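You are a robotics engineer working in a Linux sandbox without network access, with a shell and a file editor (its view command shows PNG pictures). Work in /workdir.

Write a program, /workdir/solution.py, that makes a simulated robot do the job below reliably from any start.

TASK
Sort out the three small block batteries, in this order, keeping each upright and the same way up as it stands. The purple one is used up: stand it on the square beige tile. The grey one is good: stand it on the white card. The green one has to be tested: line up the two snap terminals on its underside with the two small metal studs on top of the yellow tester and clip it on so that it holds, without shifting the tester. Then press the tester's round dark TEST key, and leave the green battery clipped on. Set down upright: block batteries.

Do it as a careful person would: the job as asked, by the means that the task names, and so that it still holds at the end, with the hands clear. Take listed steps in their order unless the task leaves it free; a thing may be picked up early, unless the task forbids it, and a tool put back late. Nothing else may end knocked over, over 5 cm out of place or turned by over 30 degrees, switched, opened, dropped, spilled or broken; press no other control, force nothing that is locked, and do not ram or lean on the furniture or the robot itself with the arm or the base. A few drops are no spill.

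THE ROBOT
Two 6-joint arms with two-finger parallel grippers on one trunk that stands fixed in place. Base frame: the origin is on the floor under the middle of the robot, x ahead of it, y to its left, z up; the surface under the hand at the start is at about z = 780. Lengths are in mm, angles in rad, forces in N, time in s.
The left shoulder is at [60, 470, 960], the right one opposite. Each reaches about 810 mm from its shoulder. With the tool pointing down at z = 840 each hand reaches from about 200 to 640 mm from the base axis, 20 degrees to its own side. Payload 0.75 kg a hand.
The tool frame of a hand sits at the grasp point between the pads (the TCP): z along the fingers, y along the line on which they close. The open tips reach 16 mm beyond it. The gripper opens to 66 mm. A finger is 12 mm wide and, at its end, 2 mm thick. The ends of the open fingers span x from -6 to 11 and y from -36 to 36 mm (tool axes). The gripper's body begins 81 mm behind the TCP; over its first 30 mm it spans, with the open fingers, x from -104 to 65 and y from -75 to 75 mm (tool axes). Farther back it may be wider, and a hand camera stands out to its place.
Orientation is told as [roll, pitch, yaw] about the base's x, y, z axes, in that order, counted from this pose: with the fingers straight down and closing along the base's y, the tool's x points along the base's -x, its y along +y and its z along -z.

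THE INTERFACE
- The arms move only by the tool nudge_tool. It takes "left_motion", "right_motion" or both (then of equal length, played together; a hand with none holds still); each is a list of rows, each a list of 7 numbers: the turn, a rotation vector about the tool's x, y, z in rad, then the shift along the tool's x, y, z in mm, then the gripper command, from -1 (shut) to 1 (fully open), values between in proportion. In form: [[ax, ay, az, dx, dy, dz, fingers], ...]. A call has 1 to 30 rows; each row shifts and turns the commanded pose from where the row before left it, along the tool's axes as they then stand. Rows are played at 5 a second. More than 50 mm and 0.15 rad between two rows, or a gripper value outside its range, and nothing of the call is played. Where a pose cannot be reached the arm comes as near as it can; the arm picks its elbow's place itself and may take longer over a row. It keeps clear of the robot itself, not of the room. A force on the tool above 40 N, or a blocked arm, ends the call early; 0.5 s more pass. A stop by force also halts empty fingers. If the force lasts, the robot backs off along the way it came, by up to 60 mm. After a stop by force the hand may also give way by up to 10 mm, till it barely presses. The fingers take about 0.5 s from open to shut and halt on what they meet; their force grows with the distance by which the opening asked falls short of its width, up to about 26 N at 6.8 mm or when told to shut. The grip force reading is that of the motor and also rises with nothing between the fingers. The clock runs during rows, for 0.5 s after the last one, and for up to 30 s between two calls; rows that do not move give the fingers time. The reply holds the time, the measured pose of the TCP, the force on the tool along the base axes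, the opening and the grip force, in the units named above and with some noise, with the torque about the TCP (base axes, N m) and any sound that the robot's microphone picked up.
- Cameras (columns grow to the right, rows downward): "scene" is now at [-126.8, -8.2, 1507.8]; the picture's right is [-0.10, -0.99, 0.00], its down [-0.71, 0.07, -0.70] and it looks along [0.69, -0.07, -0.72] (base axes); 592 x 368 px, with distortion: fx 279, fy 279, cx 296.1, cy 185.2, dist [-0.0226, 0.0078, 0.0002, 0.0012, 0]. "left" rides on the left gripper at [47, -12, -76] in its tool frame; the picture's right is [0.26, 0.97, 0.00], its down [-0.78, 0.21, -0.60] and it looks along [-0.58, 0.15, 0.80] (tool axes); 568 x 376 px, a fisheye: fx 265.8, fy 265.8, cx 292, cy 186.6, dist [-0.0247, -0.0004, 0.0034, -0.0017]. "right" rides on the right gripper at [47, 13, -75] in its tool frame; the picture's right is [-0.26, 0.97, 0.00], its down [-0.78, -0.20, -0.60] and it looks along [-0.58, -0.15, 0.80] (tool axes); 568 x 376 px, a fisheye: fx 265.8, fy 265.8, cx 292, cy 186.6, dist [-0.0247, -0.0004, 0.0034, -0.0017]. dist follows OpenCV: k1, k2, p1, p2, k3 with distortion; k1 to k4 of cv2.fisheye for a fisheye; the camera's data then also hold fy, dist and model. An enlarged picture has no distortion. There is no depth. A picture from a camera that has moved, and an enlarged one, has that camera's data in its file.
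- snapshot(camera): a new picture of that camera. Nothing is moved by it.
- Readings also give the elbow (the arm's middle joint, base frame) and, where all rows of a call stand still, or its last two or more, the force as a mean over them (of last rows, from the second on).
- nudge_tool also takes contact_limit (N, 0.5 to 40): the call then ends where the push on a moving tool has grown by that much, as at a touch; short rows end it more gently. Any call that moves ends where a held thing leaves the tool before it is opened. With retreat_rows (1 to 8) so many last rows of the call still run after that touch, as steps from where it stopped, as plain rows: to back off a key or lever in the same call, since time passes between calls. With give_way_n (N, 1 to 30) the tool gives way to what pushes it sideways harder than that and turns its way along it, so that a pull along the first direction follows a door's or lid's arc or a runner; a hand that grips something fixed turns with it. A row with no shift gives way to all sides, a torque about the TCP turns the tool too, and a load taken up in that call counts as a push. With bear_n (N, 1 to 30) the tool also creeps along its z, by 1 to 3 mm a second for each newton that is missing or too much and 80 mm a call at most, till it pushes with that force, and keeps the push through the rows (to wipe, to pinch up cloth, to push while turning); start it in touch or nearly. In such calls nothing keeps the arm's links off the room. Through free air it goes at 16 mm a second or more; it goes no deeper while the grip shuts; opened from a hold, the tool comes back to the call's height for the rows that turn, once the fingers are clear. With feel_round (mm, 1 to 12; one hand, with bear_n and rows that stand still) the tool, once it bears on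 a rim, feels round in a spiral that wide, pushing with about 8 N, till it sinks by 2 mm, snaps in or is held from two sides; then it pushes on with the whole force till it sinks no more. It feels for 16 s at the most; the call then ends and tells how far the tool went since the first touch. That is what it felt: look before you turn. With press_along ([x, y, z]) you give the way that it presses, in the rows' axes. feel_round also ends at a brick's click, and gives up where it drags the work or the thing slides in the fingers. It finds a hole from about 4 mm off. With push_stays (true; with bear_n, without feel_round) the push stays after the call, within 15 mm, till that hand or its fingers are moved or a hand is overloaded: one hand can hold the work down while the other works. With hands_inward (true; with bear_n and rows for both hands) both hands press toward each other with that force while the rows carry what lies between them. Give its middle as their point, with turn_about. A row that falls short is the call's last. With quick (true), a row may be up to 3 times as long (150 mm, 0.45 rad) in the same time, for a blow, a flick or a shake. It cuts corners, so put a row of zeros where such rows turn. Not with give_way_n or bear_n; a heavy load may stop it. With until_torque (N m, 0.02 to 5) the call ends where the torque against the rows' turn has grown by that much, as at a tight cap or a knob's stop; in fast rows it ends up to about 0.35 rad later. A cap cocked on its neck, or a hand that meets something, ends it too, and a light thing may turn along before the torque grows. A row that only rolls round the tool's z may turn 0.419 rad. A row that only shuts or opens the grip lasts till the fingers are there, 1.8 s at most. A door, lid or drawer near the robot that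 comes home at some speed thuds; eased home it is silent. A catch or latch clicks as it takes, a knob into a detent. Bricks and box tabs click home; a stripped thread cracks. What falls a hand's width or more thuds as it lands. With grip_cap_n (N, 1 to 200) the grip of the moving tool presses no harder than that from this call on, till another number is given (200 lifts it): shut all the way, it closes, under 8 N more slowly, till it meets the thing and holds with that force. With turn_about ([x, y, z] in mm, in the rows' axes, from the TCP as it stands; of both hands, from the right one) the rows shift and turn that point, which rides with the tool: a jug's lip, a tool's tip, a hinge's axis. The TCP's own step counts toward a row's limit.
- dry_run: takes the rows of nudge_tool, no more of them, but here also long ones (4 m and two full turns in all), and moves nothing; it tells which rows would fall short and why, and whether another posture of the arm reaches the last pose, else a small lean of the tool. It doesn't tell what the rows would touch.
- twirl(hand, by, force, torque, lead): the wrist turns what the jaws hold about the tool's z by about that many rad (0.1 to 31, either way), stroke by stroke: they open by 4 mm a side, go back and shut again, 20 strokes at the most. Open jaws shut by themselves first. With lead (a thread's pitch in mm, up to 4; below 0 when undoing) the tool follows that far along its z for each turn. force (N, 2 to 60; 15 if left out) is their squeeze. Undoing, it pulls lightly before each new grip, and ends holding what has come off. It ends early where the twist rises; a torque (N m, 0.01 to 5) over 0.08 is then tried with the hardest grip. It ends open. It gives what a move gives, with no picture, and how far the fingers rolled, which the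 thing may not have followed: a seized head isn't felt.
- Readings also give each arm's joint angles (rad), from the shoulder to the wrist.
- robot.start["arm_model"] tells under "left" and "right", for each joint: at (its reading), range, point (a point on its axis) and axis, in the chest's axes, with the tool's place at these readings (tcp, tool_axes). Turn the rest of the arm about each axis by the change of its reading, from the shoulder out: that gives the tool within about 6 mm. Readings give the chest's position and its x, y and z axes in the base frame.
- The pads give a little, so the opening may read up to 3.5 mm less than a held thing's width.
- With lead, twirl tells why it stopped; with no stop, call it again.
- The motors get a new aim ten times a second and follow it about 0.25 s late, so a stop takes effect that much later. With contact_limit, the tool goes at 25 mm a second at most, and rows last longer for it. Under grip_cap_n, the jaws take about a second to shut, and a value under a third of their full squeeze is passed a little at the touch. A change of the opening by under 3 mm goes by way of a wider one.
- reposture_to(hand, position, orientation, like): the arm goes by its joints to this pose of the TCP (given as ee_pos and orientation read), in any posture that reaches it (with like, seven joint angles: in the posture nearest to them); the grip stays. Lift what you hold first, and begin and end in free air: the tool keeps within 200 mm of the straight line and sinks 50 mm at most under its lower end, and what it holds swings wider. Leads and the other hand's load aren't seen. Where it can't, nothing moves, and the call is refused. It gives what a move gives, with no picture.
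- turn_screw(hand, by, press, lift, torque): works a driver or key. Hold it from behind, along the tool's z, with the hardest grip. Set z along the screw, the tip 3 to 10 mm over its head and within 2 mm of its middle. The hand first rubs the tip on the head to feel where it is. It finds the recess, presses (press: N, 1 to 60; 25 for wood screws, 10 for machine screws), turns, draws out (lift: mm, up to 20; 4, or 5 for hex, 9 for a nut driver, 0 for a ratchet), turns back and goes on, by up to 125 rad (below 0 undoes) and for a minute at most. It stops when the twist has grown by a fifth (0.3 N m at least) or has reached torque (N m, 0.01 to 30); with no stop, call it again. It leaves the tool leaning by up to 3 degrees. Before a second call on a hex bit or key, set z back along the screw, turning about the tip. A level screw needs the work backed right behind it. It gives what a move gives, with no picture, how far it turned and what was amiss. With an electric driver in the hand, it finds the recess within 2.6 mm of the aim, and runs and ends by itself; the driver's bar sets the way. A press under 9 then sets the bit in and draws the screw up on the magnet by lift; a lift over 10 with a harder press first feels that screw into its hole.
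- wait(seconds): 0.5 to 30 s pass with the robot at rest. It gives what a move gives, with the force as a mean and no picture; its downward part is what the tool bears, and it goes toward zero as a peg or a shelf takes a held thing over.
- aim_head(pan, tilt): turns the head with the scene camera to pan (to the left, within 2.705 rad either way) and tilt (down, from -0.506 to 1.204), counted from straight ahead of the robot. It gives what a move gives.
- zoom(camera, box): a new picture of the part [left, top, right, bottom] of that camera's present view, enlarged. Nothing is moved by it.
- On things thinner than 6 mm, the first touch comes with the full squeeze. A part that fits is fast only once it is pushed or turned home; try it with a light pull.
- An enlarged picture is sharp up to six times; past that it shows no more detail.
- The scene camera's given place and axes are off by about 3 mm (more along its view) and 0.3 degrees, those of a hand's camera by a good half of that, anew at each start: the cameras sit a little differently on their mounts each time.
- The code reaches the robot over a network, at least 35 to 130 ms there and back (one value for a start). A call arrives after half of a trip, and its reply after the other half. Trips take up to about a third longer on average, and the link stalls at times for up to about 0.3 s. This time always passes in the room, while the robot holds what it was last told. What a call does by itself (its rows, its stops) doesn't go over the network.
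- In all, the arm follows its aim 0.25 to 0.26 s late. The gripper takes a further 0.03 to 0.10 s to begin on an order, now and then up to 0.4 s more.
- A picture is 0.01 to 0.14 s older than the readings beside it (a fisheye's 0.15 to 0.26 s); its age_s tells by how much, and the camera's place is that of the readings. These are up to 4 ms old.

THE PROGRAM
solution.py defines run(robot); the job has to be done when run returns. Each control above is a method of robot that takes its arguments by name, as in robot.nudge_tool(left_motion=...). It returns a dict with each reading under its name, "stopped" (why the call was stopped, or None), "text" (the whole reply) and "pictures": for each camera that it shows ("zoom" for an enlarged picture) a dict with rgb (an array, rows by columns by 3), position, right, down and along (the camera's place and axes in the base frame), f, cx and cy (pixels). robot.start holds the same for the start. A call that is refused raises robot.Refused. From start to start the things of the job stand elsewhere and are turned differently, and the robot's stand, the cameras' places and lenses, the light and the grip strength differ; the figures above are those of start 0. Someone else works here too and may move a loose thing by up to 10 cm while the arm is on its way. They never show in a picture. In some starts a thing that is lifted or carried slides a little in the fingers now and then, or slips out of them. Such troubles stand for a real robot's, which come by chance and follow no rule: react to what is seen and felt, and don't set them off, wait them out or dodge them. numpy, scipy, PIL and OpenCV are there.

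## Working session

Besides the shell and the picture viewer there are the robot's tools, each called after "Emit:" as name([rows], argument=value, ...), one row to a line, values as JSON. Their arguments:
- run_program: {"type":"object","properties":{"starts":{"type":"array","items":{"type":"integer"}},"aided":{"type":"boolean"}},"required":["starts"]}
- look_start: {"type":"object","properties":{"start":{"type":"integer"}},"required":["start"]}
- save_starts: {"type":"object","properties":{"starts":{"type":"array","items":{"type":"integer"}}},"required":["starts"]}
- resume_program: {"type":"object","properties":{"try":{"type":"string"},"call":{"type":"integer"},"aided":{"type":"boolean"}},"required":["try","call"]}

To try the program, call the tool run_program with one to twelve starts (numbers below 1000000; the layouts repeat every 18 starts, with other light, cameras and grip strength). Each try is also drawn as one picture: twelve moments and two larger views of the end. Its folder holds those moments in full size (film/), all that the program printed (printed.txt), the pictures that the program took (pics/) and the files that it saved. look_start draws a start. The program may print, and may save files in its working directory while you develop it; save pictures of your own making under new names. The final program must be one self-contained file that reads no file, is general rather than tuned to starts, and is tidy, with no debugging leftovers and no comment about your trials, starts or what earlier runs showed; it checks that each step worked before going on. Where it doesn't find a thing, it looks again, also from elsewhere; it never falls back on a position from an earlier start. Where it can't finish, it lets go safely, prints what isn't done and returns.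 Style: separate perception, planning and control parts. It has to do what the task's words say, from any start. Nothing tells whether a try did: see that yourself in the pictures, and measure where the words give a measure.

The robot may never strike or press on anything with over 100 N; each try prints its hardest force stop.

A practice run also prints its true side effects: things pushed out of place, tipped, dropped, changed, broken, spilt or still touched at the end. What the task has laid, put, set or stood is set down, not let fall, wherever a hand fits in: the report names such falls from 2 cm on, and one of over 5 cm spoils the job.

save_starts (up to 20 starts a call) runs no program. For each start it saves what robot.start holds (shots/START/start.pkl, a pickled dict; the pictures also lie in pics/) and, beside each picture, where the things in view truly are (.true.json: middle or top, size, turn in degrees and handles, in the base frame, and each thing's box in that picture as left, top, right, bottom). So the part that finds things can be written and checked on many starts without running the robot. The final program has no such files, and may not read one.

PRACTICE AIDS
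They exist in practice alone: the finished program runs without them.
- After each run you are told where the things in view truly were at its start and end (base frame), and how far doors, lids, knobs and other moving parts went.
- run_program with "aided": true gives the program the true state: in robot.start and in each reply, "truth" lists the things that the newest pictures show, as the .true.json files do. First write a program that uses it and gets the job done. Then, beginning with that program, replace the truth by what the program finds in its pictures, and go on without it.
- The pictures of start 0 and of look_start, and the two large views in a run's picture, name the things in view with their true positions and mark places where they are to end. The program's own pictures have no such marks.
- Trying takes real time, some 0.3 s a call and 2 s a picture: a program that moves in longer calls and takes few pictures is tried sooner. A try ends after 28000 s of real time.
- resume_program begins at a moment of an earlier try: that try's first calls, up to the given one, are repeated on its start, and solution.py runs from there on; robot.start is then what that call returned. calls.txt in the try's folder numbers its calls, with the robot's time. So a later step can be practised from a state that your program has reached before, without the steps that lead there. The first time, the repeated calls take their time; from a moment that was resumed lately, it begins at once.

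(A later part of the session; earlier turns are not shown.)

View /workdir/pics/ov0.png

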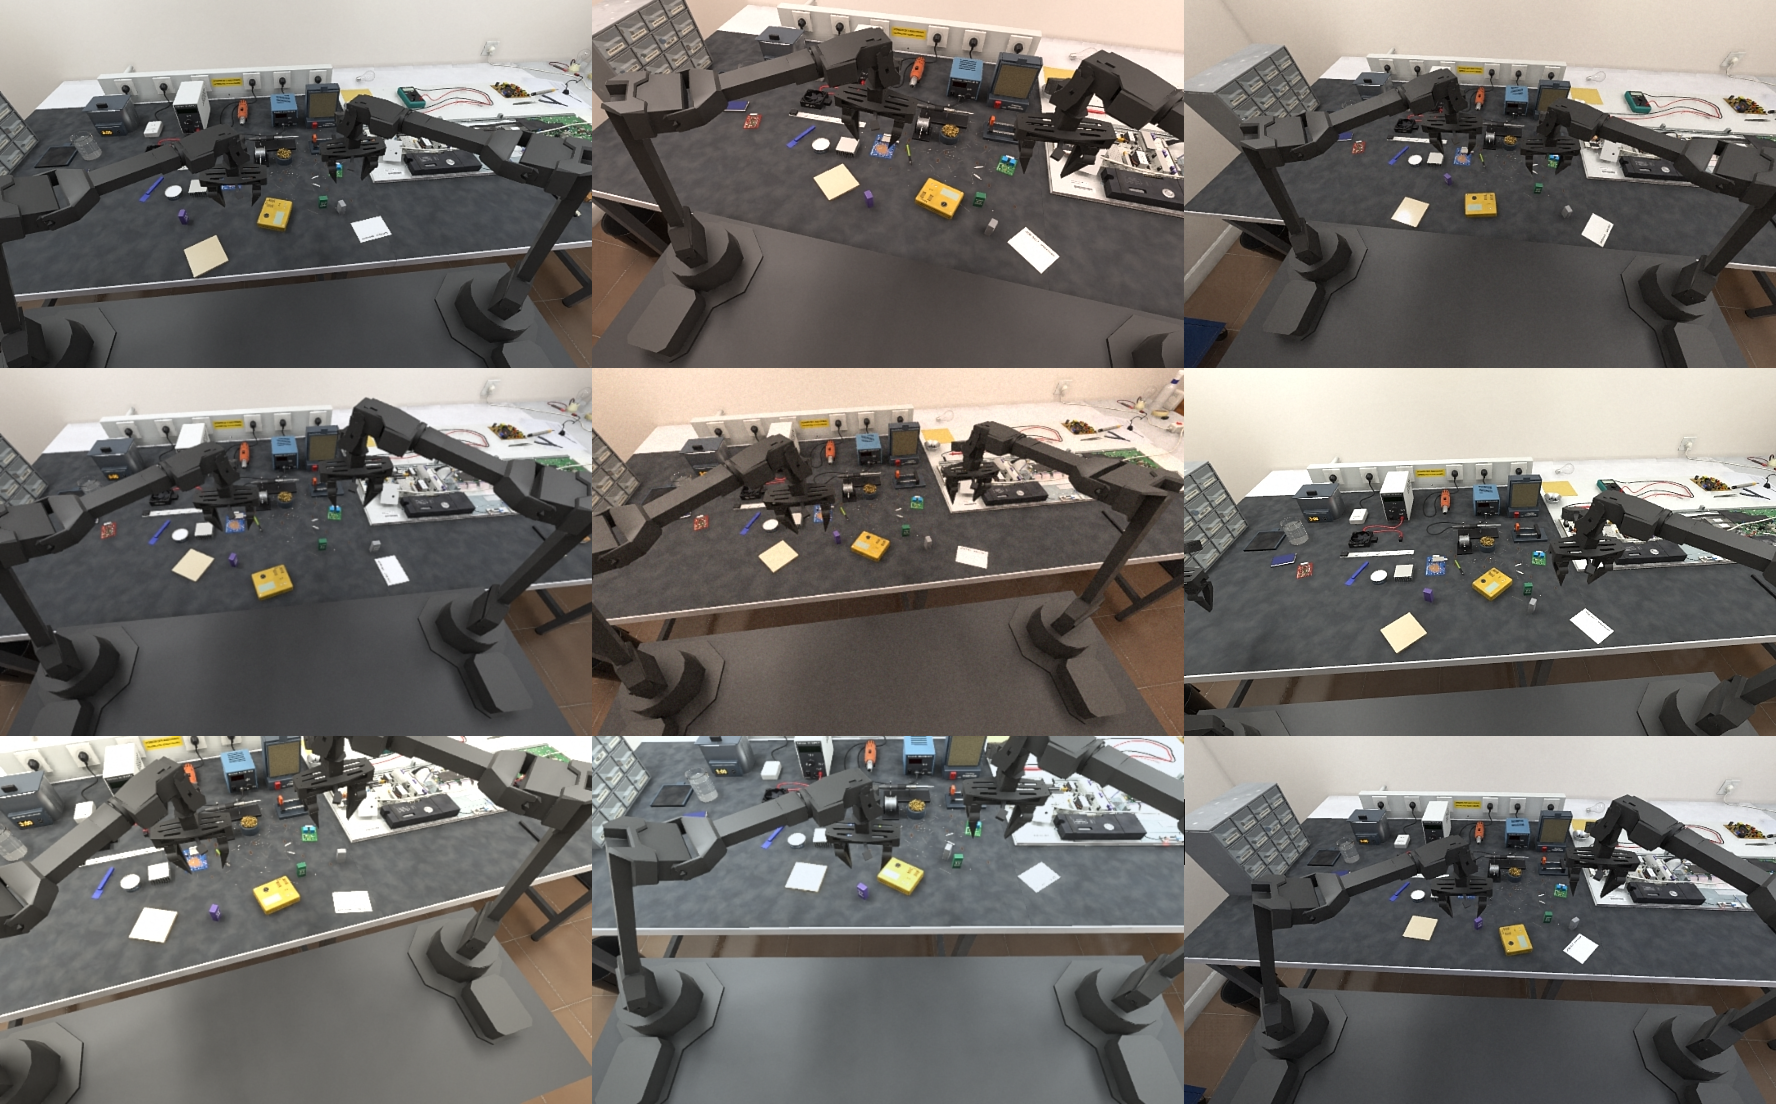

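View /workdir/pics/ov1.png

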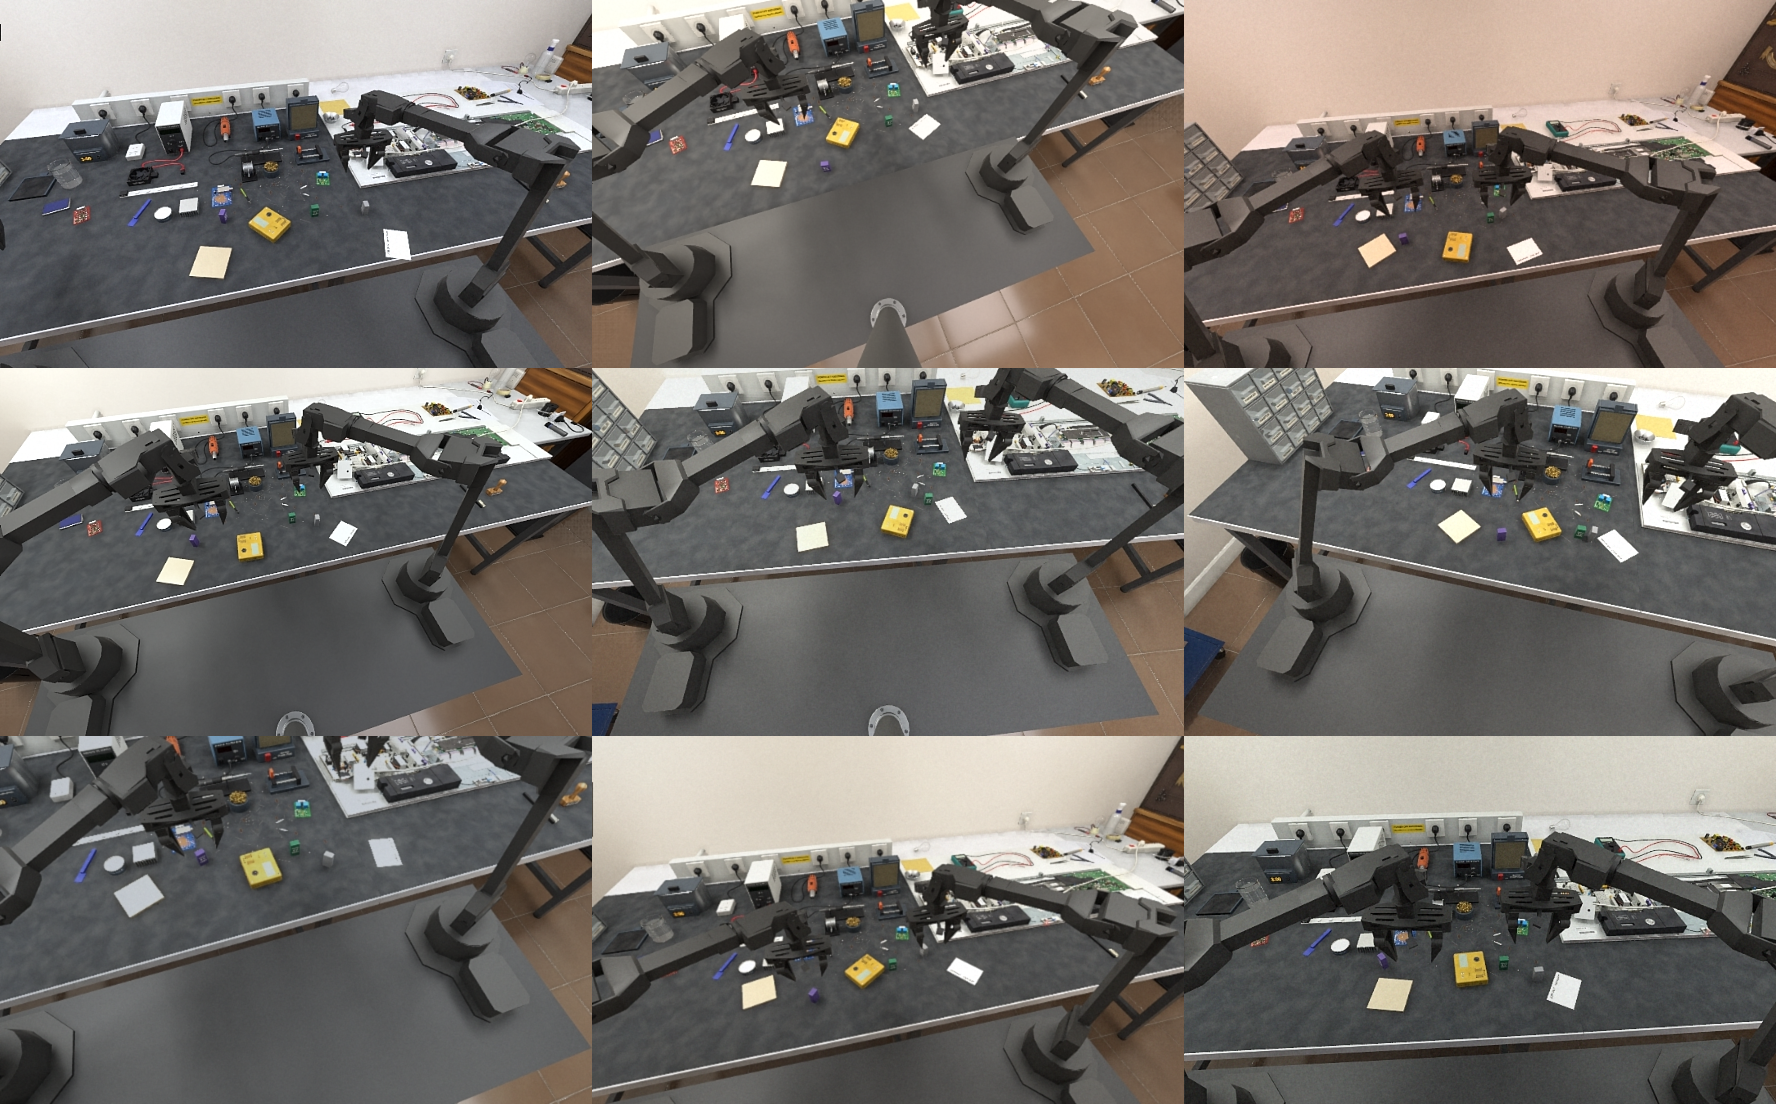

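```bash
cd /workdir; cat > solution.py <<'E'
import numpy as np, pickle
def run(robot):
    s=robot.start
    print(s.keys())
    for t in s['truth'] if isinstance(s['truth'],list) else [s['truth']]: print(t)
    def z(cam,b):
        r=robot.zoom(camera=cam,box=b)
        p=r['pictures']['zoom']
        print(r['text'])
        print({k:(v if k!='rgb' else v.shape) for k,v in p.items()})
    z('scene',[245,190,305,240])
    z('scene',[305,185,360,225])
    z('scene',[160,195,210,235])
    z('right',[400,20,520,140])
    z('right',[270,80,380,160])
    z('left',[130,50,260,190])
E
```

```text
(no output)
```

Emit:
run_program(starts=[0], aided=true)

```text
start 0: the program ran to its end; ended at 0 s after 6 calls; force stops 0; side effects: none; picture: runs/002_start0/film.png
truly, at the start (base frame, mm): purple block battery middle [443.0, 288.0, 803.0], turned -97.0 degrees; ceramic tile middle [310.0, 207.0, 784.0], turned 115.0 degrees; grey block battery middle [432.0, -216.0, 803.0], turned -76.0 degrees; job card middle [356.0, -297.0, 780.0], turned 100.0 degrees; fuse and battery tester middle [435.0, -1.0, 795.0], turned 72.0 degrees; test key middle [421.0, 27.0, 806.0], slid to -0.0 (shut 0.0, open 2.0); green block battery middle [460.0, -160.0, 803.0], turned 180.0 degrees; spare 2 A fuse middle [560.0, -155.0, 783.0], turned 144.0 degrees; sleeved earth link middle [601.0, 63.0, 783.0], turned -161.0 degrees; spare 5 A fuse middle [600.0, -155.0, 783.0], turned -160.0 degrees; spare heat sink middle [580.0, 260.0, 791.0], turned -90.0 degrees; relay board middle [630.0, -240.0, 788.0], turned 166.0 degrees; tuner board middle [620.0, 146.0, 786.0], turned 180.0 degrees; thermal paste tin middle [565.0, 345.0, 789.0], turned 180.0 degrees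; solder reel middle [694.0, 40.0, 813.0], turned 180.0 degrees; brass wool pot middle [710.0, -50.0, 800.0], turned 180.0 degrees
truly, at the end (base frame, mm): purple block battery middle [443.0, 288.0, 803.0], turned -97.0 degrees; ceramic tile middle [310.0, 207.0, 784.0], turned 115.0 degrees; grey block battery middle [432.0, -216.0, 803.0], turned -76.0 degrees; job card middle [356.0, -297.0, 780.0], turned 100.0 degrees; fuse and battery tester middle [435.0, -1.0, 795.0], turned 72.0 degrees; test key middle [421.0, 27.0, 806.0], slid to -0.0 (shut 0.0, open 2.0); green block battery middle [460.0, -160.0, 803.0], turned 180.0 degrees; spare 2 A fuse middle [560.0, -155.0, 783.0], turned 144.0 degrees; sleeved earth link middle [601.0, 63.0, 783.0], turned -161.0 degrees; spare 5 A fuse middle [600.0, -155.0, 783.0], turned -160.0 degrees; spare heat sink middle [580.0, 260.0, 791.0], turned -90.0 degrees; relay board middle [630.0, -240.0, 788.0], turned 166.0 degrees; tuner board middle [620.0, 146.0, 786.0], turned 180.0 degrees; thermal paste tin middle [565.0, 345.0, 789.0], turned 180.0 degrees; solder reel middle [694.0, 40.0, 813.0], turned 180.0 degrees; brass wool pot middle [710.0, -50.0, 800.0], turned 180.0 degrees
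truly, parts that move: test key slides from 0 (shut) to 2 (open) mm: -0 at the start, -0 to -0 on the way, -0 at the end
'centre': [630.0, -240.0, 788.0], 'size': [70.0, 50.0, 17.0], 'yaw': 166.0, 'tilt': 0, 'foot_top_z': [780.0, 797.0]}
{'name': 'tuner board', 'centre': [620.0, 146.0, 786.0], 'size': [100.0, 78.0, 13.0], 'yaw': 180.0, 'tilt': 0, 'foot_top_z': [780.0, 793.0]}
{'name': 'thermal paste tin', 'centre': [565.0, 345.0, 789.0], 'size': [55.0, 55.0, 18.0], 'yaw': 180.0, 'tilt': 0, 'foot_top_z': [780.0, 797.0]}
{'name': 'solder reel', 'centre': [694.0, 40.0, 813.0], 'size': [102.0, 60.0, 67.0], 'yaw': 180.0, 'tilt': 0, 'foot_top_z': [780.0, 847.0]}
{'name': 'brass wool pot', 'centre': [710.0, -50.0, 800.0], 'size': [66.0, 66.0, 40.0], 'yaw': 180.0, 'tilt': 0, 'foot_top_z': [780.0, 820.0]}
7.45 times; it has an f, cx and cy of its own
{'position': array([-126.8,   -8.2, 1507.8]), 'right': array([-0.1019, -0.9948,  0.    ]), 'down': array([-0.7137,  0.0731, -0.6966]), 'along': array([ 0.693 , -0.071 , -0.7174]), 'f': 2077.3, 'cx': 453.5, 'cy': -35.6, 'age_s': 0.029, 'rgb': (373, 592, 3)}
9.33 times; it has an f, cx and cy of its own
{'position': array([-126.8,   -8.2, 1507.8]), 'right': array([-0.1019, -0.9948,  0.    ]), 'down': array([-0.7137,  0.0731, -0.6966]), 'along': array([ 0.693 , -0.071 , -0.7174]), 'f': 2602.0, 'cx': -43.6, 'cy': 1.4, 'age_s': 0.042, 'rgb': (373, 592, 3)}
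9.27 times; it has an f, cx and cy of its own
{'position': array([-126.8,   -8.3, 1507.8]), 'right': array([-0.1019, -0.9948,  0.    ]), 'down': array([-0.7137,  0.0731, -0.6966]), 'along': array([ 0.693 , -0.071 , -0.7174]), 'f': 2586.1, 'cx': 1331.4, 'cy': -91.5, 'age_s': 0.036, 'rgb': (373, 592, 3)}
1.91 times; it has an f, cx and cy of its own
{'position': array([ 321.8, -184.1, 1085.4]), 'right': array([ 0.2553,  0.9668, -0.0082]), 'down': array([ 0.7811, -0.2013,  0.5911]), 'along': array([ 0.5698, -0.1573, -0.8066]), 'f': 506.8, 'cx': -221.9, 'cy': 620.1, 'age_s': 0.193, 'rgb': (568, 568, 3)}
4.69 times; it has an f, cx and cy of its own
{'position': array([ 321.8, -184.1, 1085.4]), 'right': array([ 0.2553,  0.9668, -0.0082]), 'down': array([ 0.7811, -0.2013,  0.5911]), 'along': array([ 0.5698, -0.1573, -0.8066]), 'f': 1245.8, 'cx': 109.7, 'cy': 624.0, 'age_s': 0.173, 'rgb': (568, 568, 3)}
3.09 times; it has an f, cx and cy of its own
{'position': array([ 295.5,   77.7, 1052.3]), 'right': array([-0.2539,  0.9671,  0.011 ]), 'down': array([0.7808, 0.1982, 0.5926]), 'along': array([ 0.571 ,  0.1591, -0.8054]), 'f': 820.3, 'cx': 663.0, 'cy': 555.5, 'age_s': 0.184, 'rgb': (568, 568, 3)}
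```

```bash
cd /workdir; ls -R runs/002_start0 | head -40; cat runs/002_start0/calls.txt; cat > mont.py <<'E'
import sys,cv2,numpy as np
def mont(files,out,cols=3,size=None):
    ims=[cv2.imread(f) if isinstance(f,str) else f for f in files]
    if size: ims=[cv2.resize(i,None,fx=size/max(i.shape[:2]),fy=size/max(i.shape[:2]),interpolation=cv2.INTER_AREA if size<max(i.shape[:2]) else cv2.INTER_CUBIC) for i in ims]
    H=max(i.shape[0] for i in ims);W=max(i.shape[1] for i in ims)
    rows=(len(ims)+cols-1)//cols
    M=np.zeros((rows*H,cols*W,3),np.uint8)
    for k,i in enumerate(ims):
        M[k//cols*H:k//cols*H+i.shape[0],k%cols*W:k%cols*W+i.shape[1]]=i
        if isinstance(files[k],str): cv2.putText(M,files[k].split('/')[-1][:-4],(k%cols*W+3,k//cols*H+14),0,0.45,(0,255,255),1)
    cv2.imwrite(out,M)
if __name__=='__main__':
    mont(sys.argv[4:],sys.argv[1],int(sys.argv[2]),int(sys.argv[3]) or None)
E
python3 mont.py pics/m.png 3 0 runs/002_start0/pics/*zoom*.png
```

```text
runs/002_start0:
calls.txt
film
film.png
pics
printed.txt
solution.py

runs/002_start0/film:
00_0s.png
01_0s.png
02_0s.png
03_0s.png
04_0s.png
05_0s.png
06_0s.png
07_0s.png
08_0s.png
09_0s.png
10_0s.png
11_0s.png

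runs/002_start0/pics:
000_left.json
000_left.png
000_right.json
000_right.png
000_scene.json
000_scene.png
001_zoom.json
001_zoom.png
002_zoom.json
002_zoom.png
003_zoom.json
003_zoom.png
004_zoom.json
004_zoom.png
005_zoom.json
005_zoom.png
006_zoom.json
1 0.1 s zoom
2 0.1 s zoom
3 0.2 s zoom
4 0.3 s zoom
5 0.3 s zoom
6 0.4 s zoom
```

View /workdir/pics/m.png

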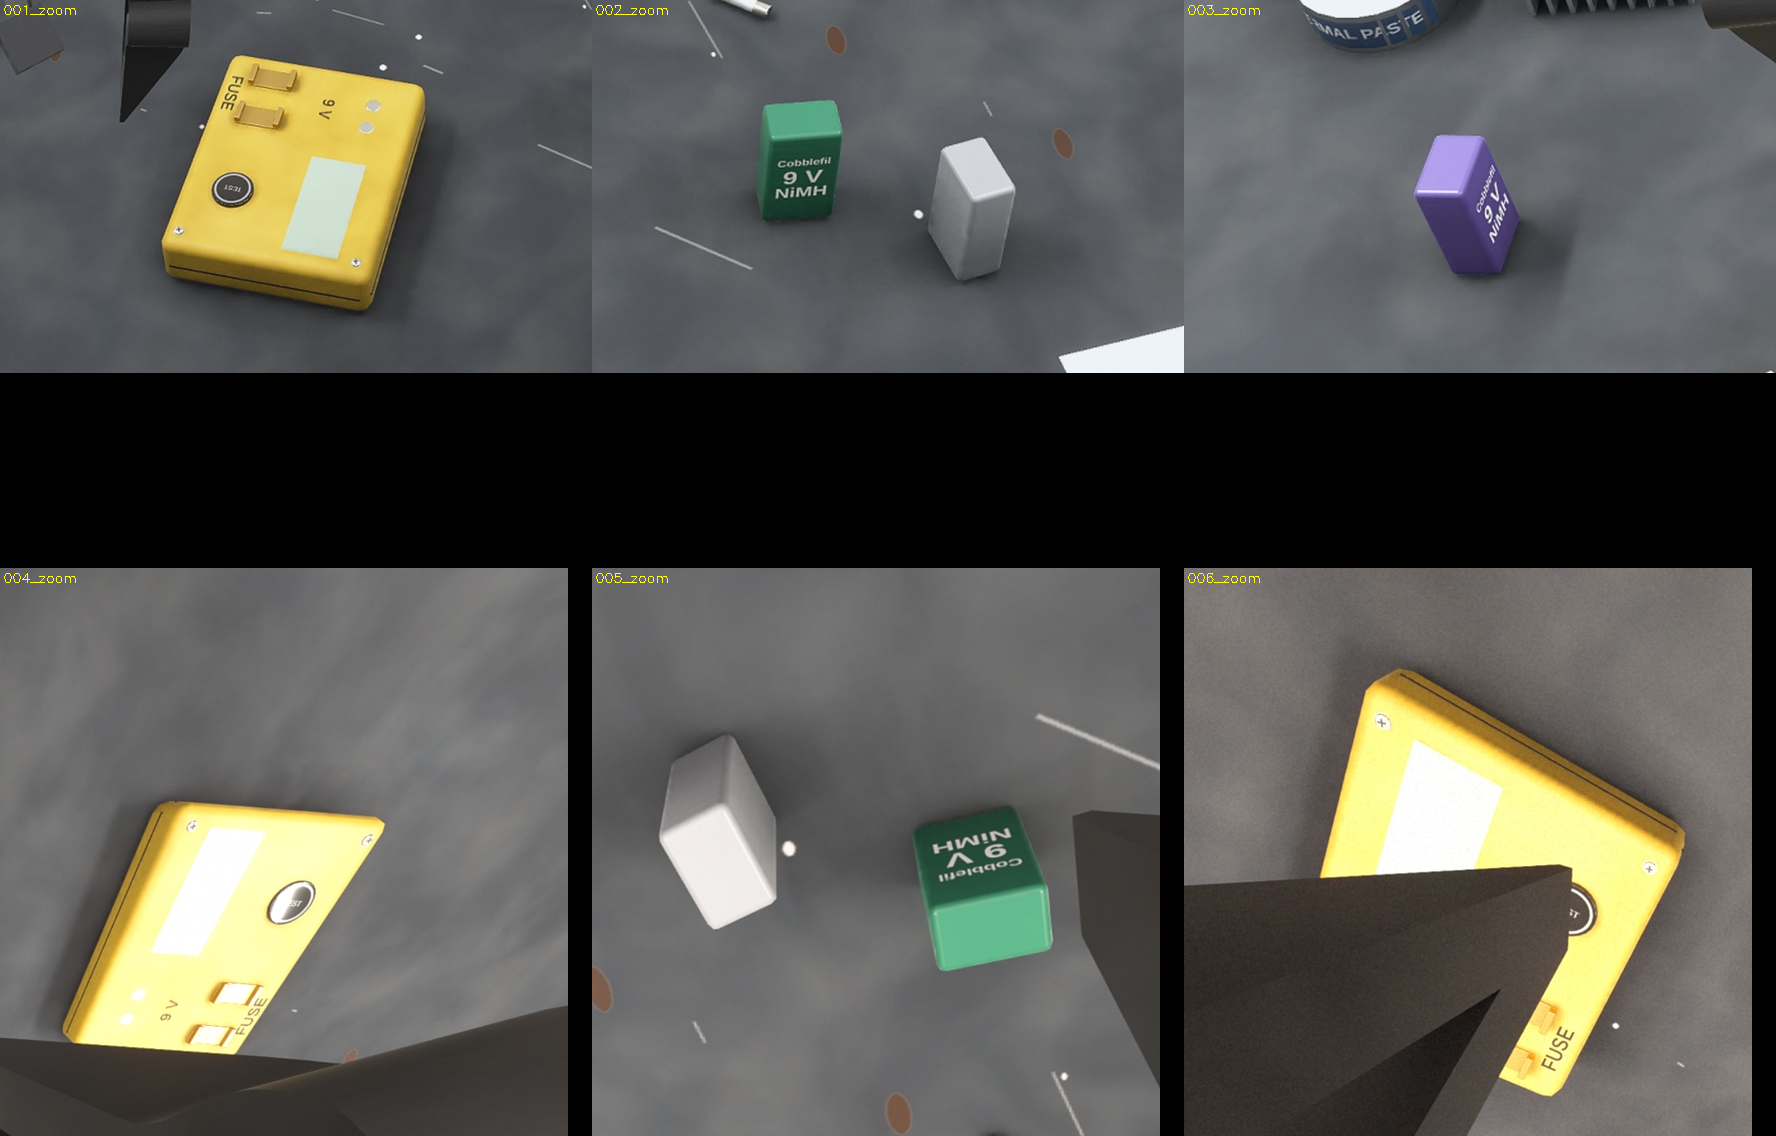

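```bash
cd /workdir; cat > base.py <<'E'
import numpy as np, pickle
from scipy.spatial.transform import Rotation as Rot
R0=np.diag([-1.,1,-1])
def ori(o): return Rot.from_euler('xyz',o).as_matrix()@R0
def pose(r,h): return np.array(r[h+'_ee_pos'],float), ori(r[h+'_orientation'])
def rows_to(p,R,p1,R1,g,step=25,astep=0.12,n=None):
    rv=Rot.from_matrix(R.T@R1).as_rotvec()
    n=n or int(max(1,np.ceil(np.linalg.norm(p1-p)/step),np.ceil(np.linalg.norm(rv)/astep)))
    rows=[];Rc=R
    for i in range(n):
        rows.append([*map(float,rv/n),*map(float,Rc.T@(p1-p)/n),g])
        Rc=Rc@Rot.from_rotvec(rv/n).as_matrix()
    return rows
def proj(c,P):
    P=np.atleast_2d(P)-c['position']
    x,y,z=P@c['right'],P@c['down'],P@c['along']
    a,b=x/z,y/z
    if c.get('model')=='fisheye':
        r=np.hypot(x,y);th=np.arctan2(r,z);k=c['dist'];td=th*(1+k[0]*th**2+k[1]*th**4+k[2]*th**6+k[3]*th**8)
        a,b=x/r*td,y/r*td
    elif c.get('model')=='radial':
        k=c['dist'];r2=a*a+b*b;s=1+k[0]*r2+k[1]*r2*r2+k[4]*r2**3
        a,b=a*s+2*k[2]*a*b+k[3]*(r2+2*a*a),b*s+k[2]*(r2+2*b*b)+2*k[3]*a*b
    return np.stack([c['f']*a+c['cx'],c.get('fy',c['f'])*b+c['cy']],1)
E
cat base.py > solution.py; cat >> solution.py <<'E'
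def run(robot):
    s=robot.start; T={t['name']:t for t in s['truth']}
    h='right'
    def show(tag,r,cmd=None):
        print(tag,r['time_s'],r[h+'_ee_pos'],r[h+'_orientation'],r[h+'_contact_force'],r[h+'_finger_gap'],r['stopped'],list(r['pictures']), '' if cmd is None else np.round(np.array(r[h+'_ee_pos'])-cmd,1))
    p,R=pose(s,h)
    g=np.array(T['green block battery']['centre'])
    p1=g+[0,0,100]
    r=robot.nudge_tool(right_motion=rows_to(p,R,p1,R0,1));print(r['text']);show('hover',r,p1)
    p=p1;R=R0
    r=robot.wait(seconds=1);show('wait',r,p)
    r=robot.nudge_tool(right_motion=[[0,0,0,0,0,0,1]]);show('zero',r,p)
    r=robot.nudge_tool(right_motion=[[0,0,0,0,0,0,1]]);show('zero',r,p)
    for d in [(1,0,0)]*6+[(-1,0,0)]*6+[(0,1,0)]*5+[(0,-1,0)]*5+[(0,0,2)]*4+[(0,0,-2)]*4:
        p1=p+d
        r=robot.nudge_tool(right_motion=rows_to(p,R,p1,R0,1));p=p1;show(str(d),r,p)
    sc=s['pictures']['scene']
    def zs(P,w=50):
        u=proj(sc,P)[0]
        return robot.zoom(camera='scene',box=[u[0]-w,u[1]-w*.62,u[0]+w,u[1]+w*.62])
    zs(pose(r,h)[0])
    robot.snapshot(camera='right')
    p1=g+[0,0,60]
    r=robot.nudge_tool(right_motion=rows_to(p,R,p1,R0,0.2));p=p1;show('low',r,p)
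    zs(pose(r,h)[0])
    robot.snapshot(camera='right')
    R1=ori([0,0,np.pi/2])
    r=robot.nudge_tool(right_motion=rows_to(p,R,p1,R1,0.2));R=R1;show('turn',r,p)
    zs(pose(r,h)[0])
    r=robot.snapshot(camera='right')
    robot.zoom(camera='right',box=[200,100,380,280])
    r=robot.nudge_tool(right_motion=rows_to(p,R,p1,R1,-1));R=R1;show('shut',r,p)
    r=robot.wait(seconds=1);show('wait',r,p)
    zs(pose(r,h)[0])
    r=robot.snapshot(camera='right')
E
```

```text
(no output)
```

Emit:
run_program(starts=[0], aided=true)

```text
start 0: the program ran to its end; ended at 35 s after 47 calls; force stops 0; side effects: none; picture: runs/003_start0/film.png
truly, at the start (base frame, mm): purple block battery middle [443.0, 288.0, 803.0], turned -97.0 degrees; ceramic tile middle [310.0, 207.0, 784.0], turned 115.0 degrees; grey block battery middle [432.0, -216.0, 803.0], turned -76.0 degrees; job card middle [356.0, -297.0, 780.0], turned 100.0 degrees; fuse and battery tester middle [435.0, -1.0, 795.0], turned 72.0 degrees; test key middle [421.0, 27.0, 806.0], slid to -0.0 (shut 0.0, open 2.0); green block battery middle [460.0, -160.0, 803.0], turned 180.0 degrees; spare 2 A fuse middle [560.0, -155.0, 783.0], turned 144.0 degrees; sleeved earth link middle [601.0, 63.0, 783.0], turned -161.0 degrees; spare 5 A fuse middle [600.0, -155.0, 783.0], turned -160.0 degrees; spare heat sink middle [580.0, 260.0, 791.0], turned -90.0 degrees; relay board middle [630.0, -240.0, 788.0], turned 166.0 degrees; tuner board middle [620.0, 146.0, 786.0], turned 180.0 degrees; thermal paste tin middle [565.0, 345.0, 789.0], turned 180.0 degrees; solder reel middle [694.0, 40.0, 813.0], turned 180.0 degrees; brass wool pot middle [710.0, -50.0, 800.0], turned 180.0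 degrees
truly, at the end (base frame, mm): purple block battery middle [443.0, 288.0, 803.0], turned -97.0 degrees; ceramic tile middle [310.0, 207.0, 784.0], turned 115.0 degrees; grey block battery middle [432.0, -216.0, 803.0], turned -76.0 degrees; job card middle [356.0, -297.0, 780.0], turned 100.0 degrees; fuse and battery tester middle [435.0, -1.0, 795.0], turned 72.0 degrees; test key middle [421.0, 27.0, 806.0], slid to -0.0 (shut 0.0, open 2.0); green block battery middle [460.0, -160.0, 803.0], turned 180.0 degrees; spare 2 A fuse middle [560.0, -155.0, 783.0], turned 144.0 degrees; spare 5 A fuse middle [600.0, -155.0, 783.0], turned -160.0 degrees; relay board middle [630.0, -240.0, 788.0], turned 166.0 degrees; sleeved earth link middle [601.0, 63.0, 783.0], turned -161.0 degrees; brass wool pot middle [710.0, -50.0, 800.0], turned 180.0 degrees; board holder jaw middle [770.0, -179.0, 822.0], slid to -0.0 (shut 0.0, open 22.0); solder reel middle [694.0, 40.0, 813.0], turned 180.0 degrees; board holder middle [770.0, -230.0, 800.0], turned 180.0 degrees; spare heat sink middle [580.0, 260.0, 791.0], turned -90.0 degrees
truly, parts that move: test key slides from 0 (shut) to 2 (open) mm: -0 at the start, -0 to -0 on the way, -0 at the end; board holder jaw slides from 0 (shut) to 22 (open) mm: -0 at the start, -0 to -0 on the way, -0 at the end
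0, 5.7, 3.8] 66.0 None [] [2.  0.3 1.8]
(-1, 0, 0) 14.0 [461.6, -160.5, 902.4] [-0.004, 0.007, 0.002] [10.0, 6.6, 3.3] 66.0 None [] [ 1.6 -0.5 -0.6]
(0, 1, 0) 14.8 [461.1, -160.1, 902.2] [-0.004, 0.007, 0.002] [-2.0, -3.3, -0.7] 66.0 None [] [ 1.1 -1.1 -0.8]
(0, 1, 0) 15.5 [460.7, -159.3, 902.2] [-0.004, 0.007, 0.002] [-2.4, -3.5, -0.3] 66.0 None [] [ 0.7 -1.3 -0.8]
(0, 1, 0) 16.3 [459.7, -158.3, 902.2] [-0.004, 0.007, 0.003] [-9.9, -8.8, -2.0] 66.0 None [] [-0.3 -1.3 -0.8]
(0, 1, 0) 17.1 [460.3, -157.0, 903.5] [0.0, 0.003, 0.003] [-12.9, -11.5, -3.7] 66.0 None [] [ 0.3 -1.   0.5]
(0, 1, 0) 17.8 [460.4, -156.8, 903.7] [0.0, 0.003, 0.003] [-12.6, -10.4, -2.7] 66.0 None [] [ 0.4 -1.8  0.7]
(0, -1, 0) 18.6 [460.4, -156.7, 903.8] [0.0, 0.003, 0.003] [-3.7, -4.1, 0.2] 66.0 None [] [ 0.4 -0.7  0.8]
(0, -1, 0) 19.4 [460.4, -156.7, 903.7] [0.0, 0.003, 0.003] [-5.5, -4.8, -0.5] 66.0 None [] [0.4 0.3 0.7]
(0, -1, 0) 20.1 [460.4, -156.7, 903.7] [0.0, 0.003, 0.003] [0.6, 1.3, 2.2] 66.0 None [] [0.4 1.3 0.7]
(0, -1, 0) 20.9 [460.2, -156.9, 903.3] [0.0, 0.003, 0.003] [7.2, 6.5, 4.1] 66.0 None [] [0.2 2.1 0.3]
(0, -1, 0) 21.6 [459.6, -158.5, 901.3] [-0.003, 0.009, 0.002] [9.2, 8.9, 3.2] 66.0 None [] [-0.4  1.5 -1.7]
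(0, 0, 2) 22.4 [459.6, -158.7, 901.2] [-0.003, 0.009, 0.002] [-2.1, 0.0, -2.1] 66.0 None [] [-0.4  1.3 -3.8]
(0, 0, 2) 23.2 [458.9, -159.2, 901.5] [-0.005, 0.011, 0.002] [-5.3, -3.4, -4.4] 66.0 None [] [-1.1  0.8 -5.5]
(0, 0, 2) 23.9 [458.8, -159.4, 901.6] [-0.007, 0.012, 0.002] [-1.5, 0.0, -3.9] 66.0 None [] [-1.2  0.6 -7.4]
(0, 0, 2) 24.7 [458.2, -159.9, 902.4] [-0.011, 0.016, 0.002] [-7.8, -5.7, -6.4] 66.0 None [] [-1.8  0.1 -8.6]
(0, 0, -2) 25.5 [458.3, -159.9, 902.6] [-0.011, 0.016, 0.002] [-0.3, 0.4, -2.6] 66.0 None [] [-1.7  0.1 -6.4]
(0, 0, -2) 26.2 [458.5, -159.8, 902.7] [-0.009, 0.016, 0.002] [0.3, -1.1, -0.3] 66.0 None [] [-1.5  0.2 -4.3]
(0, 0, -2) 27.0 [459.9, -159.0, 902.7] [-0.005, 0.009, 0.001] [6.7, 6.1, 2.3] 66.0 None [] [-0.1  1.  -2.3]
(0, 0, -2) 27.8 [460.2, -158.7, 902.3] [-0.002, 0.007, 0.002] [8.1, 7.2, 3.5] 66.0 None [] [ 0.2  1.3 -0.7]
low 28.8 [461.2, -158.0, 871.8] [0.007, -0.005, 0.002] [2.2, 2.7, 6.6] 40.0 None [] [1.2 2.  8.8]
turn 32.3 [460.2, -159.6, 866.2] [-0.002, -0.003, 1.562] [-6.4, -4.9, 1.1] 40.0 None [] [0.2 0.4 3.2]
shut 33.7 [460.3, -160.2, 866.2] [-0.003, 0.0, 1.572] [-11.2, -8.0, -0.1] 0.0 None [] [ 0.3 -0.2  3.2]
wait 35.2 [460.4, -160.1, 866.3] [-0.003, 0.0, 1.572] [-9.8, -8.0, -0.4] 0.0 None [] [ 0.4 -0.1  3.3]
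```

```bash
cd /workdir; cat runs/003_start0/printed.txt | head -50; ls runs/003_start0/pics; python3 mont.py pics/m.png 3 0 $(ls runs/003_start0/pics/*.png | tail -n +4)
```

```text
time_s: 1.8
left_ee_pos: [342.4, 90.4, 976.5]
left_orientation: [0.011, 0.007, -0.002]
left_contact_force: [-0.2, -0.3, 1.7]
left_ft_torque: [0.12, 0.16, -0.01]
left_finger_gap: 66.0
left_gripper_force: 0.0
left_joint angles: [0.932, 0.422, 0.0, 1.257, 0.0, 1.473, 0.929]
left_elbow: [166.1, 327.9, 1209.0]
right_ee_pos: [456.3, -160.5, 907.3]
right_orientation: [-0.002, 0.005, 0.002]
right_contact_force: [-14.6, -10.4, -0.7]
right_ft_torque: [-0.3, 0.37, -0.02]
right_finger_gap: 66.0
right_gripper_force: 0.0
right_joint angles: [0.663, 0.574, 0.0, 1.241, 0.002, 1.332, 0.66]
right_elbow: [228.0, -338.9, 1180.1]
right joints allow a turn about the tool's z of: [2.269, -3.665]
chest position: [-0.2, 0.0, 959.9]
chest axes: [[1.0, 0.0, 0.0], [0.0, 1.0, 0.0], [0.0, 0.0, 1.0]]
head pan, tilt: [-0.101, 0.799]
hover 1.8 [456.3, -160.5, 907.3] [-0.002, 0.005, 0.002] [-14.6, -10.4, -0.7] 66.0 None [] [-3.7 -0.5  4.3]
wait 3.3 [457.1, -159.8, 906.7] [0.0, 0.004, 0.002] [-13.1, -9.7, 0.8] 66.0 None [] [-2.9  0.2  3.7]
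zero 4.1 [457.3, -159.7, 906.8] [0.0, 0.004, 0.002] [-12.7, -9.3, -0.2] 66.0 None [] [-2.7  0.3  3.8]
zero 4.8 [457.5, -159.7, 906.8] [0.0, 0.004, 0.002] [-11.4, -8.1, 0.1] 66.0 None [] [-2.5  0.3  3.8]
(1, 0, 0) 5.6 [458.6, -159.9, 907.0] [0.002, 0.002, 0.002] [-16.2, -11.5, -1.9] 66.0 None [] [-2.4  0.1  4. ]
(1, 0, 0) 6.4 [460.5, -159.6, 907.0] [0.004, 0.0, 0.002] [-16.6, -11.9, -2.2] 66.0 None [] [-1.5  0.4  4. ]
(1, 0, 0) 7.1 [461.0, -159.0, 906.0] [0.002, 0.0, 0.002] [-15.4, -11.3, -2.0] 66.0 None [] [-2.  1.  3.]
(1, 0, 0) 7.9 [463.0, -158.5, 906.5] [0.004, -0.002, 0.002] [-17.1, -12.2, -2.8] 66.0 None [] [-1.   1.5  3.5]
(1, 0, 0) 8.7 [464.2, -158.7, 906.9] [0.004, -0.002, 0.002] [-15.9, -11.0, -2.6] 66.0 None [] [-0.8  1.3  3.9]
(1, 0, 0) 9.4 [464.3, -158.7, 907.0] [0.004, -0.002, 0.002] [-16.8, -10.8, -2.8] 66.0 None [] [-1.7  1.3  4. ]
(-1, 0, 0) 10.2 [464.5, -158.7, 907.0] [0.005, -0.003, 0.002] [-15.1, -11.1, -2.0] 66.0 None [] [-0.5  1.3  4. ]
(-1, 0, 0) 11.0 [464.5, -158.7, 907.0] [0.005, -0.003, 0.002] [-7.5, -5.0, 0.5] 66.0 None [] [0.5 1.3 4. ]
(-1, 0, 0) 11.7 [464.5, -158.7, 906.9] [0.004, -0.002, 0.002] [0.4, 0.3, 3.8] 66.0 None [] [1.5 1.3 3.9]
(-1, 0, 0) 12.5 [464.1, -159.2, 906.0] [0.004, 0.0, 0.002] [5.5, 4.7, 4.5] 66.0 None [] [2.1 0.8 3. ]
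(-1, 0, 0) 13.2 [463.0, -159.7, 904.8] [0.0, 0.003, 0.002] [8.0, 5.7, 3.8] 66.0 None [] [2.  0.3 1.8]
(-1, 0, 0) 14.0 [461.6, -160.5, 902.4] [-0.004, 0.007, 0.002] [10.0, 6.6, 3.3] 66.0 None [] [ 1.6 -0.5 -0.6]
(0, 1, 0) 14.8 [461.1, -160.1, 902.2] [-0.004, 0.007, 0.002] [-2.0, -3.3, -0.7] 66.0 None [] [ 1.1 -1.1 -0.8]
(0, 1, 0) 15.5 [460.7, -159.3, 902.2] [-0.004, 0.007, 0.002] [-2.4, -3.5, -0.3] 66.0 None [] [ 0.7 -1.3 -0.8]
(0, 1, 0) 16.3 [459.7, -158.3, 902.2] [-0.004, 0.007, 0.003] [-9.9, -8.8, -2.0] 66.0 None [] [-0.3 -1.3 -0.8]
(0, 1, 0) 17.1 [460.3, -157.0, 903.5] [0.0, 0.003, 0.003] [-12.9, -11.5, -3.7] 66.0 None [] [ 0.3 -1.   0.5]
(0, 1, 0) 17.8 [460.4, -156.8, 903.7] [0.0, 0.003, 0.003] [-12.6, -10.4, -2.7] 66.0 None [] [ 0.4 -1.8  0.7]
(0, -1, 0) 18.6 [460.4, -156.7, 903.8] [0.0, 0.003, 0.003] [-3.7, -4.1, 0.2] 66.0 None [] [ 0.4 -0.7  0.8]
(0, -1, 0) 19.4 [460.4, -156.7, 903.7] [0.0, 0.003, 0.003] [-5.5, -4.8, -0.5] 66.0 None [] [0.4 0.3 0.7]
(0, -1, 0) 20.1 [460.4, -156.7, 903.7] [0.0, 0.003, 0.003] [0.6, 1.3, 2.2] 66.0 None [] [0.4 1.3 0.7]
(0, -1, 0) 20.9 [460.2, -156.9, 903.3] [0.0, 0.003, 0.003] [7.2, 6.5, 4.1] 66.0 None [] [0.2 2.1 0.3]
(0, -1, 0) 21.6 [459.6, -158.5, 901.3] [-0.003, 0.009, 0.002] [9.2, 8.9, 3.2] 66.0 None [] [-0.4  1.5 -1.7]
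(0, 0, 2) 22.4 [459.6, -158.7, 901.2] [-0.003, 0.009, 0.002] [-2.1, 0.0, -2.1] 66.0 None [] [-0.4  1.3 -3.8]
(0, 0, 2) 23.2 [458.9, -159.2, 901.5] [-0.005, 0.011, 0.002] [-5.3, -3.4, -4.4] 66.0 None [] [-1.1  0.8 -5.5]
(0, 0, 2) 23.9 [458.8, -159.4, 901.6] [-0.007, 0.012, 0.002] [-1.5, 0.0, -3.9] 66.0 None [] [-1.2  0.6 -7.4]
000_left.json
000_left.png
000_right.json
000_right.png
000_scene.json
000_scene.png
040_zoom.json
040_zoom.png
041_right.json
041_right.png
043_zoom.json
043_zoom.png
044_right.json
044_right.png
047_zoom.json
047_zoom.png
048_right.json
048_right.png
049_zoom.json
049_zoom.png
052_zoom.json
052_zoom.png
053_right.json
053_right.png
```

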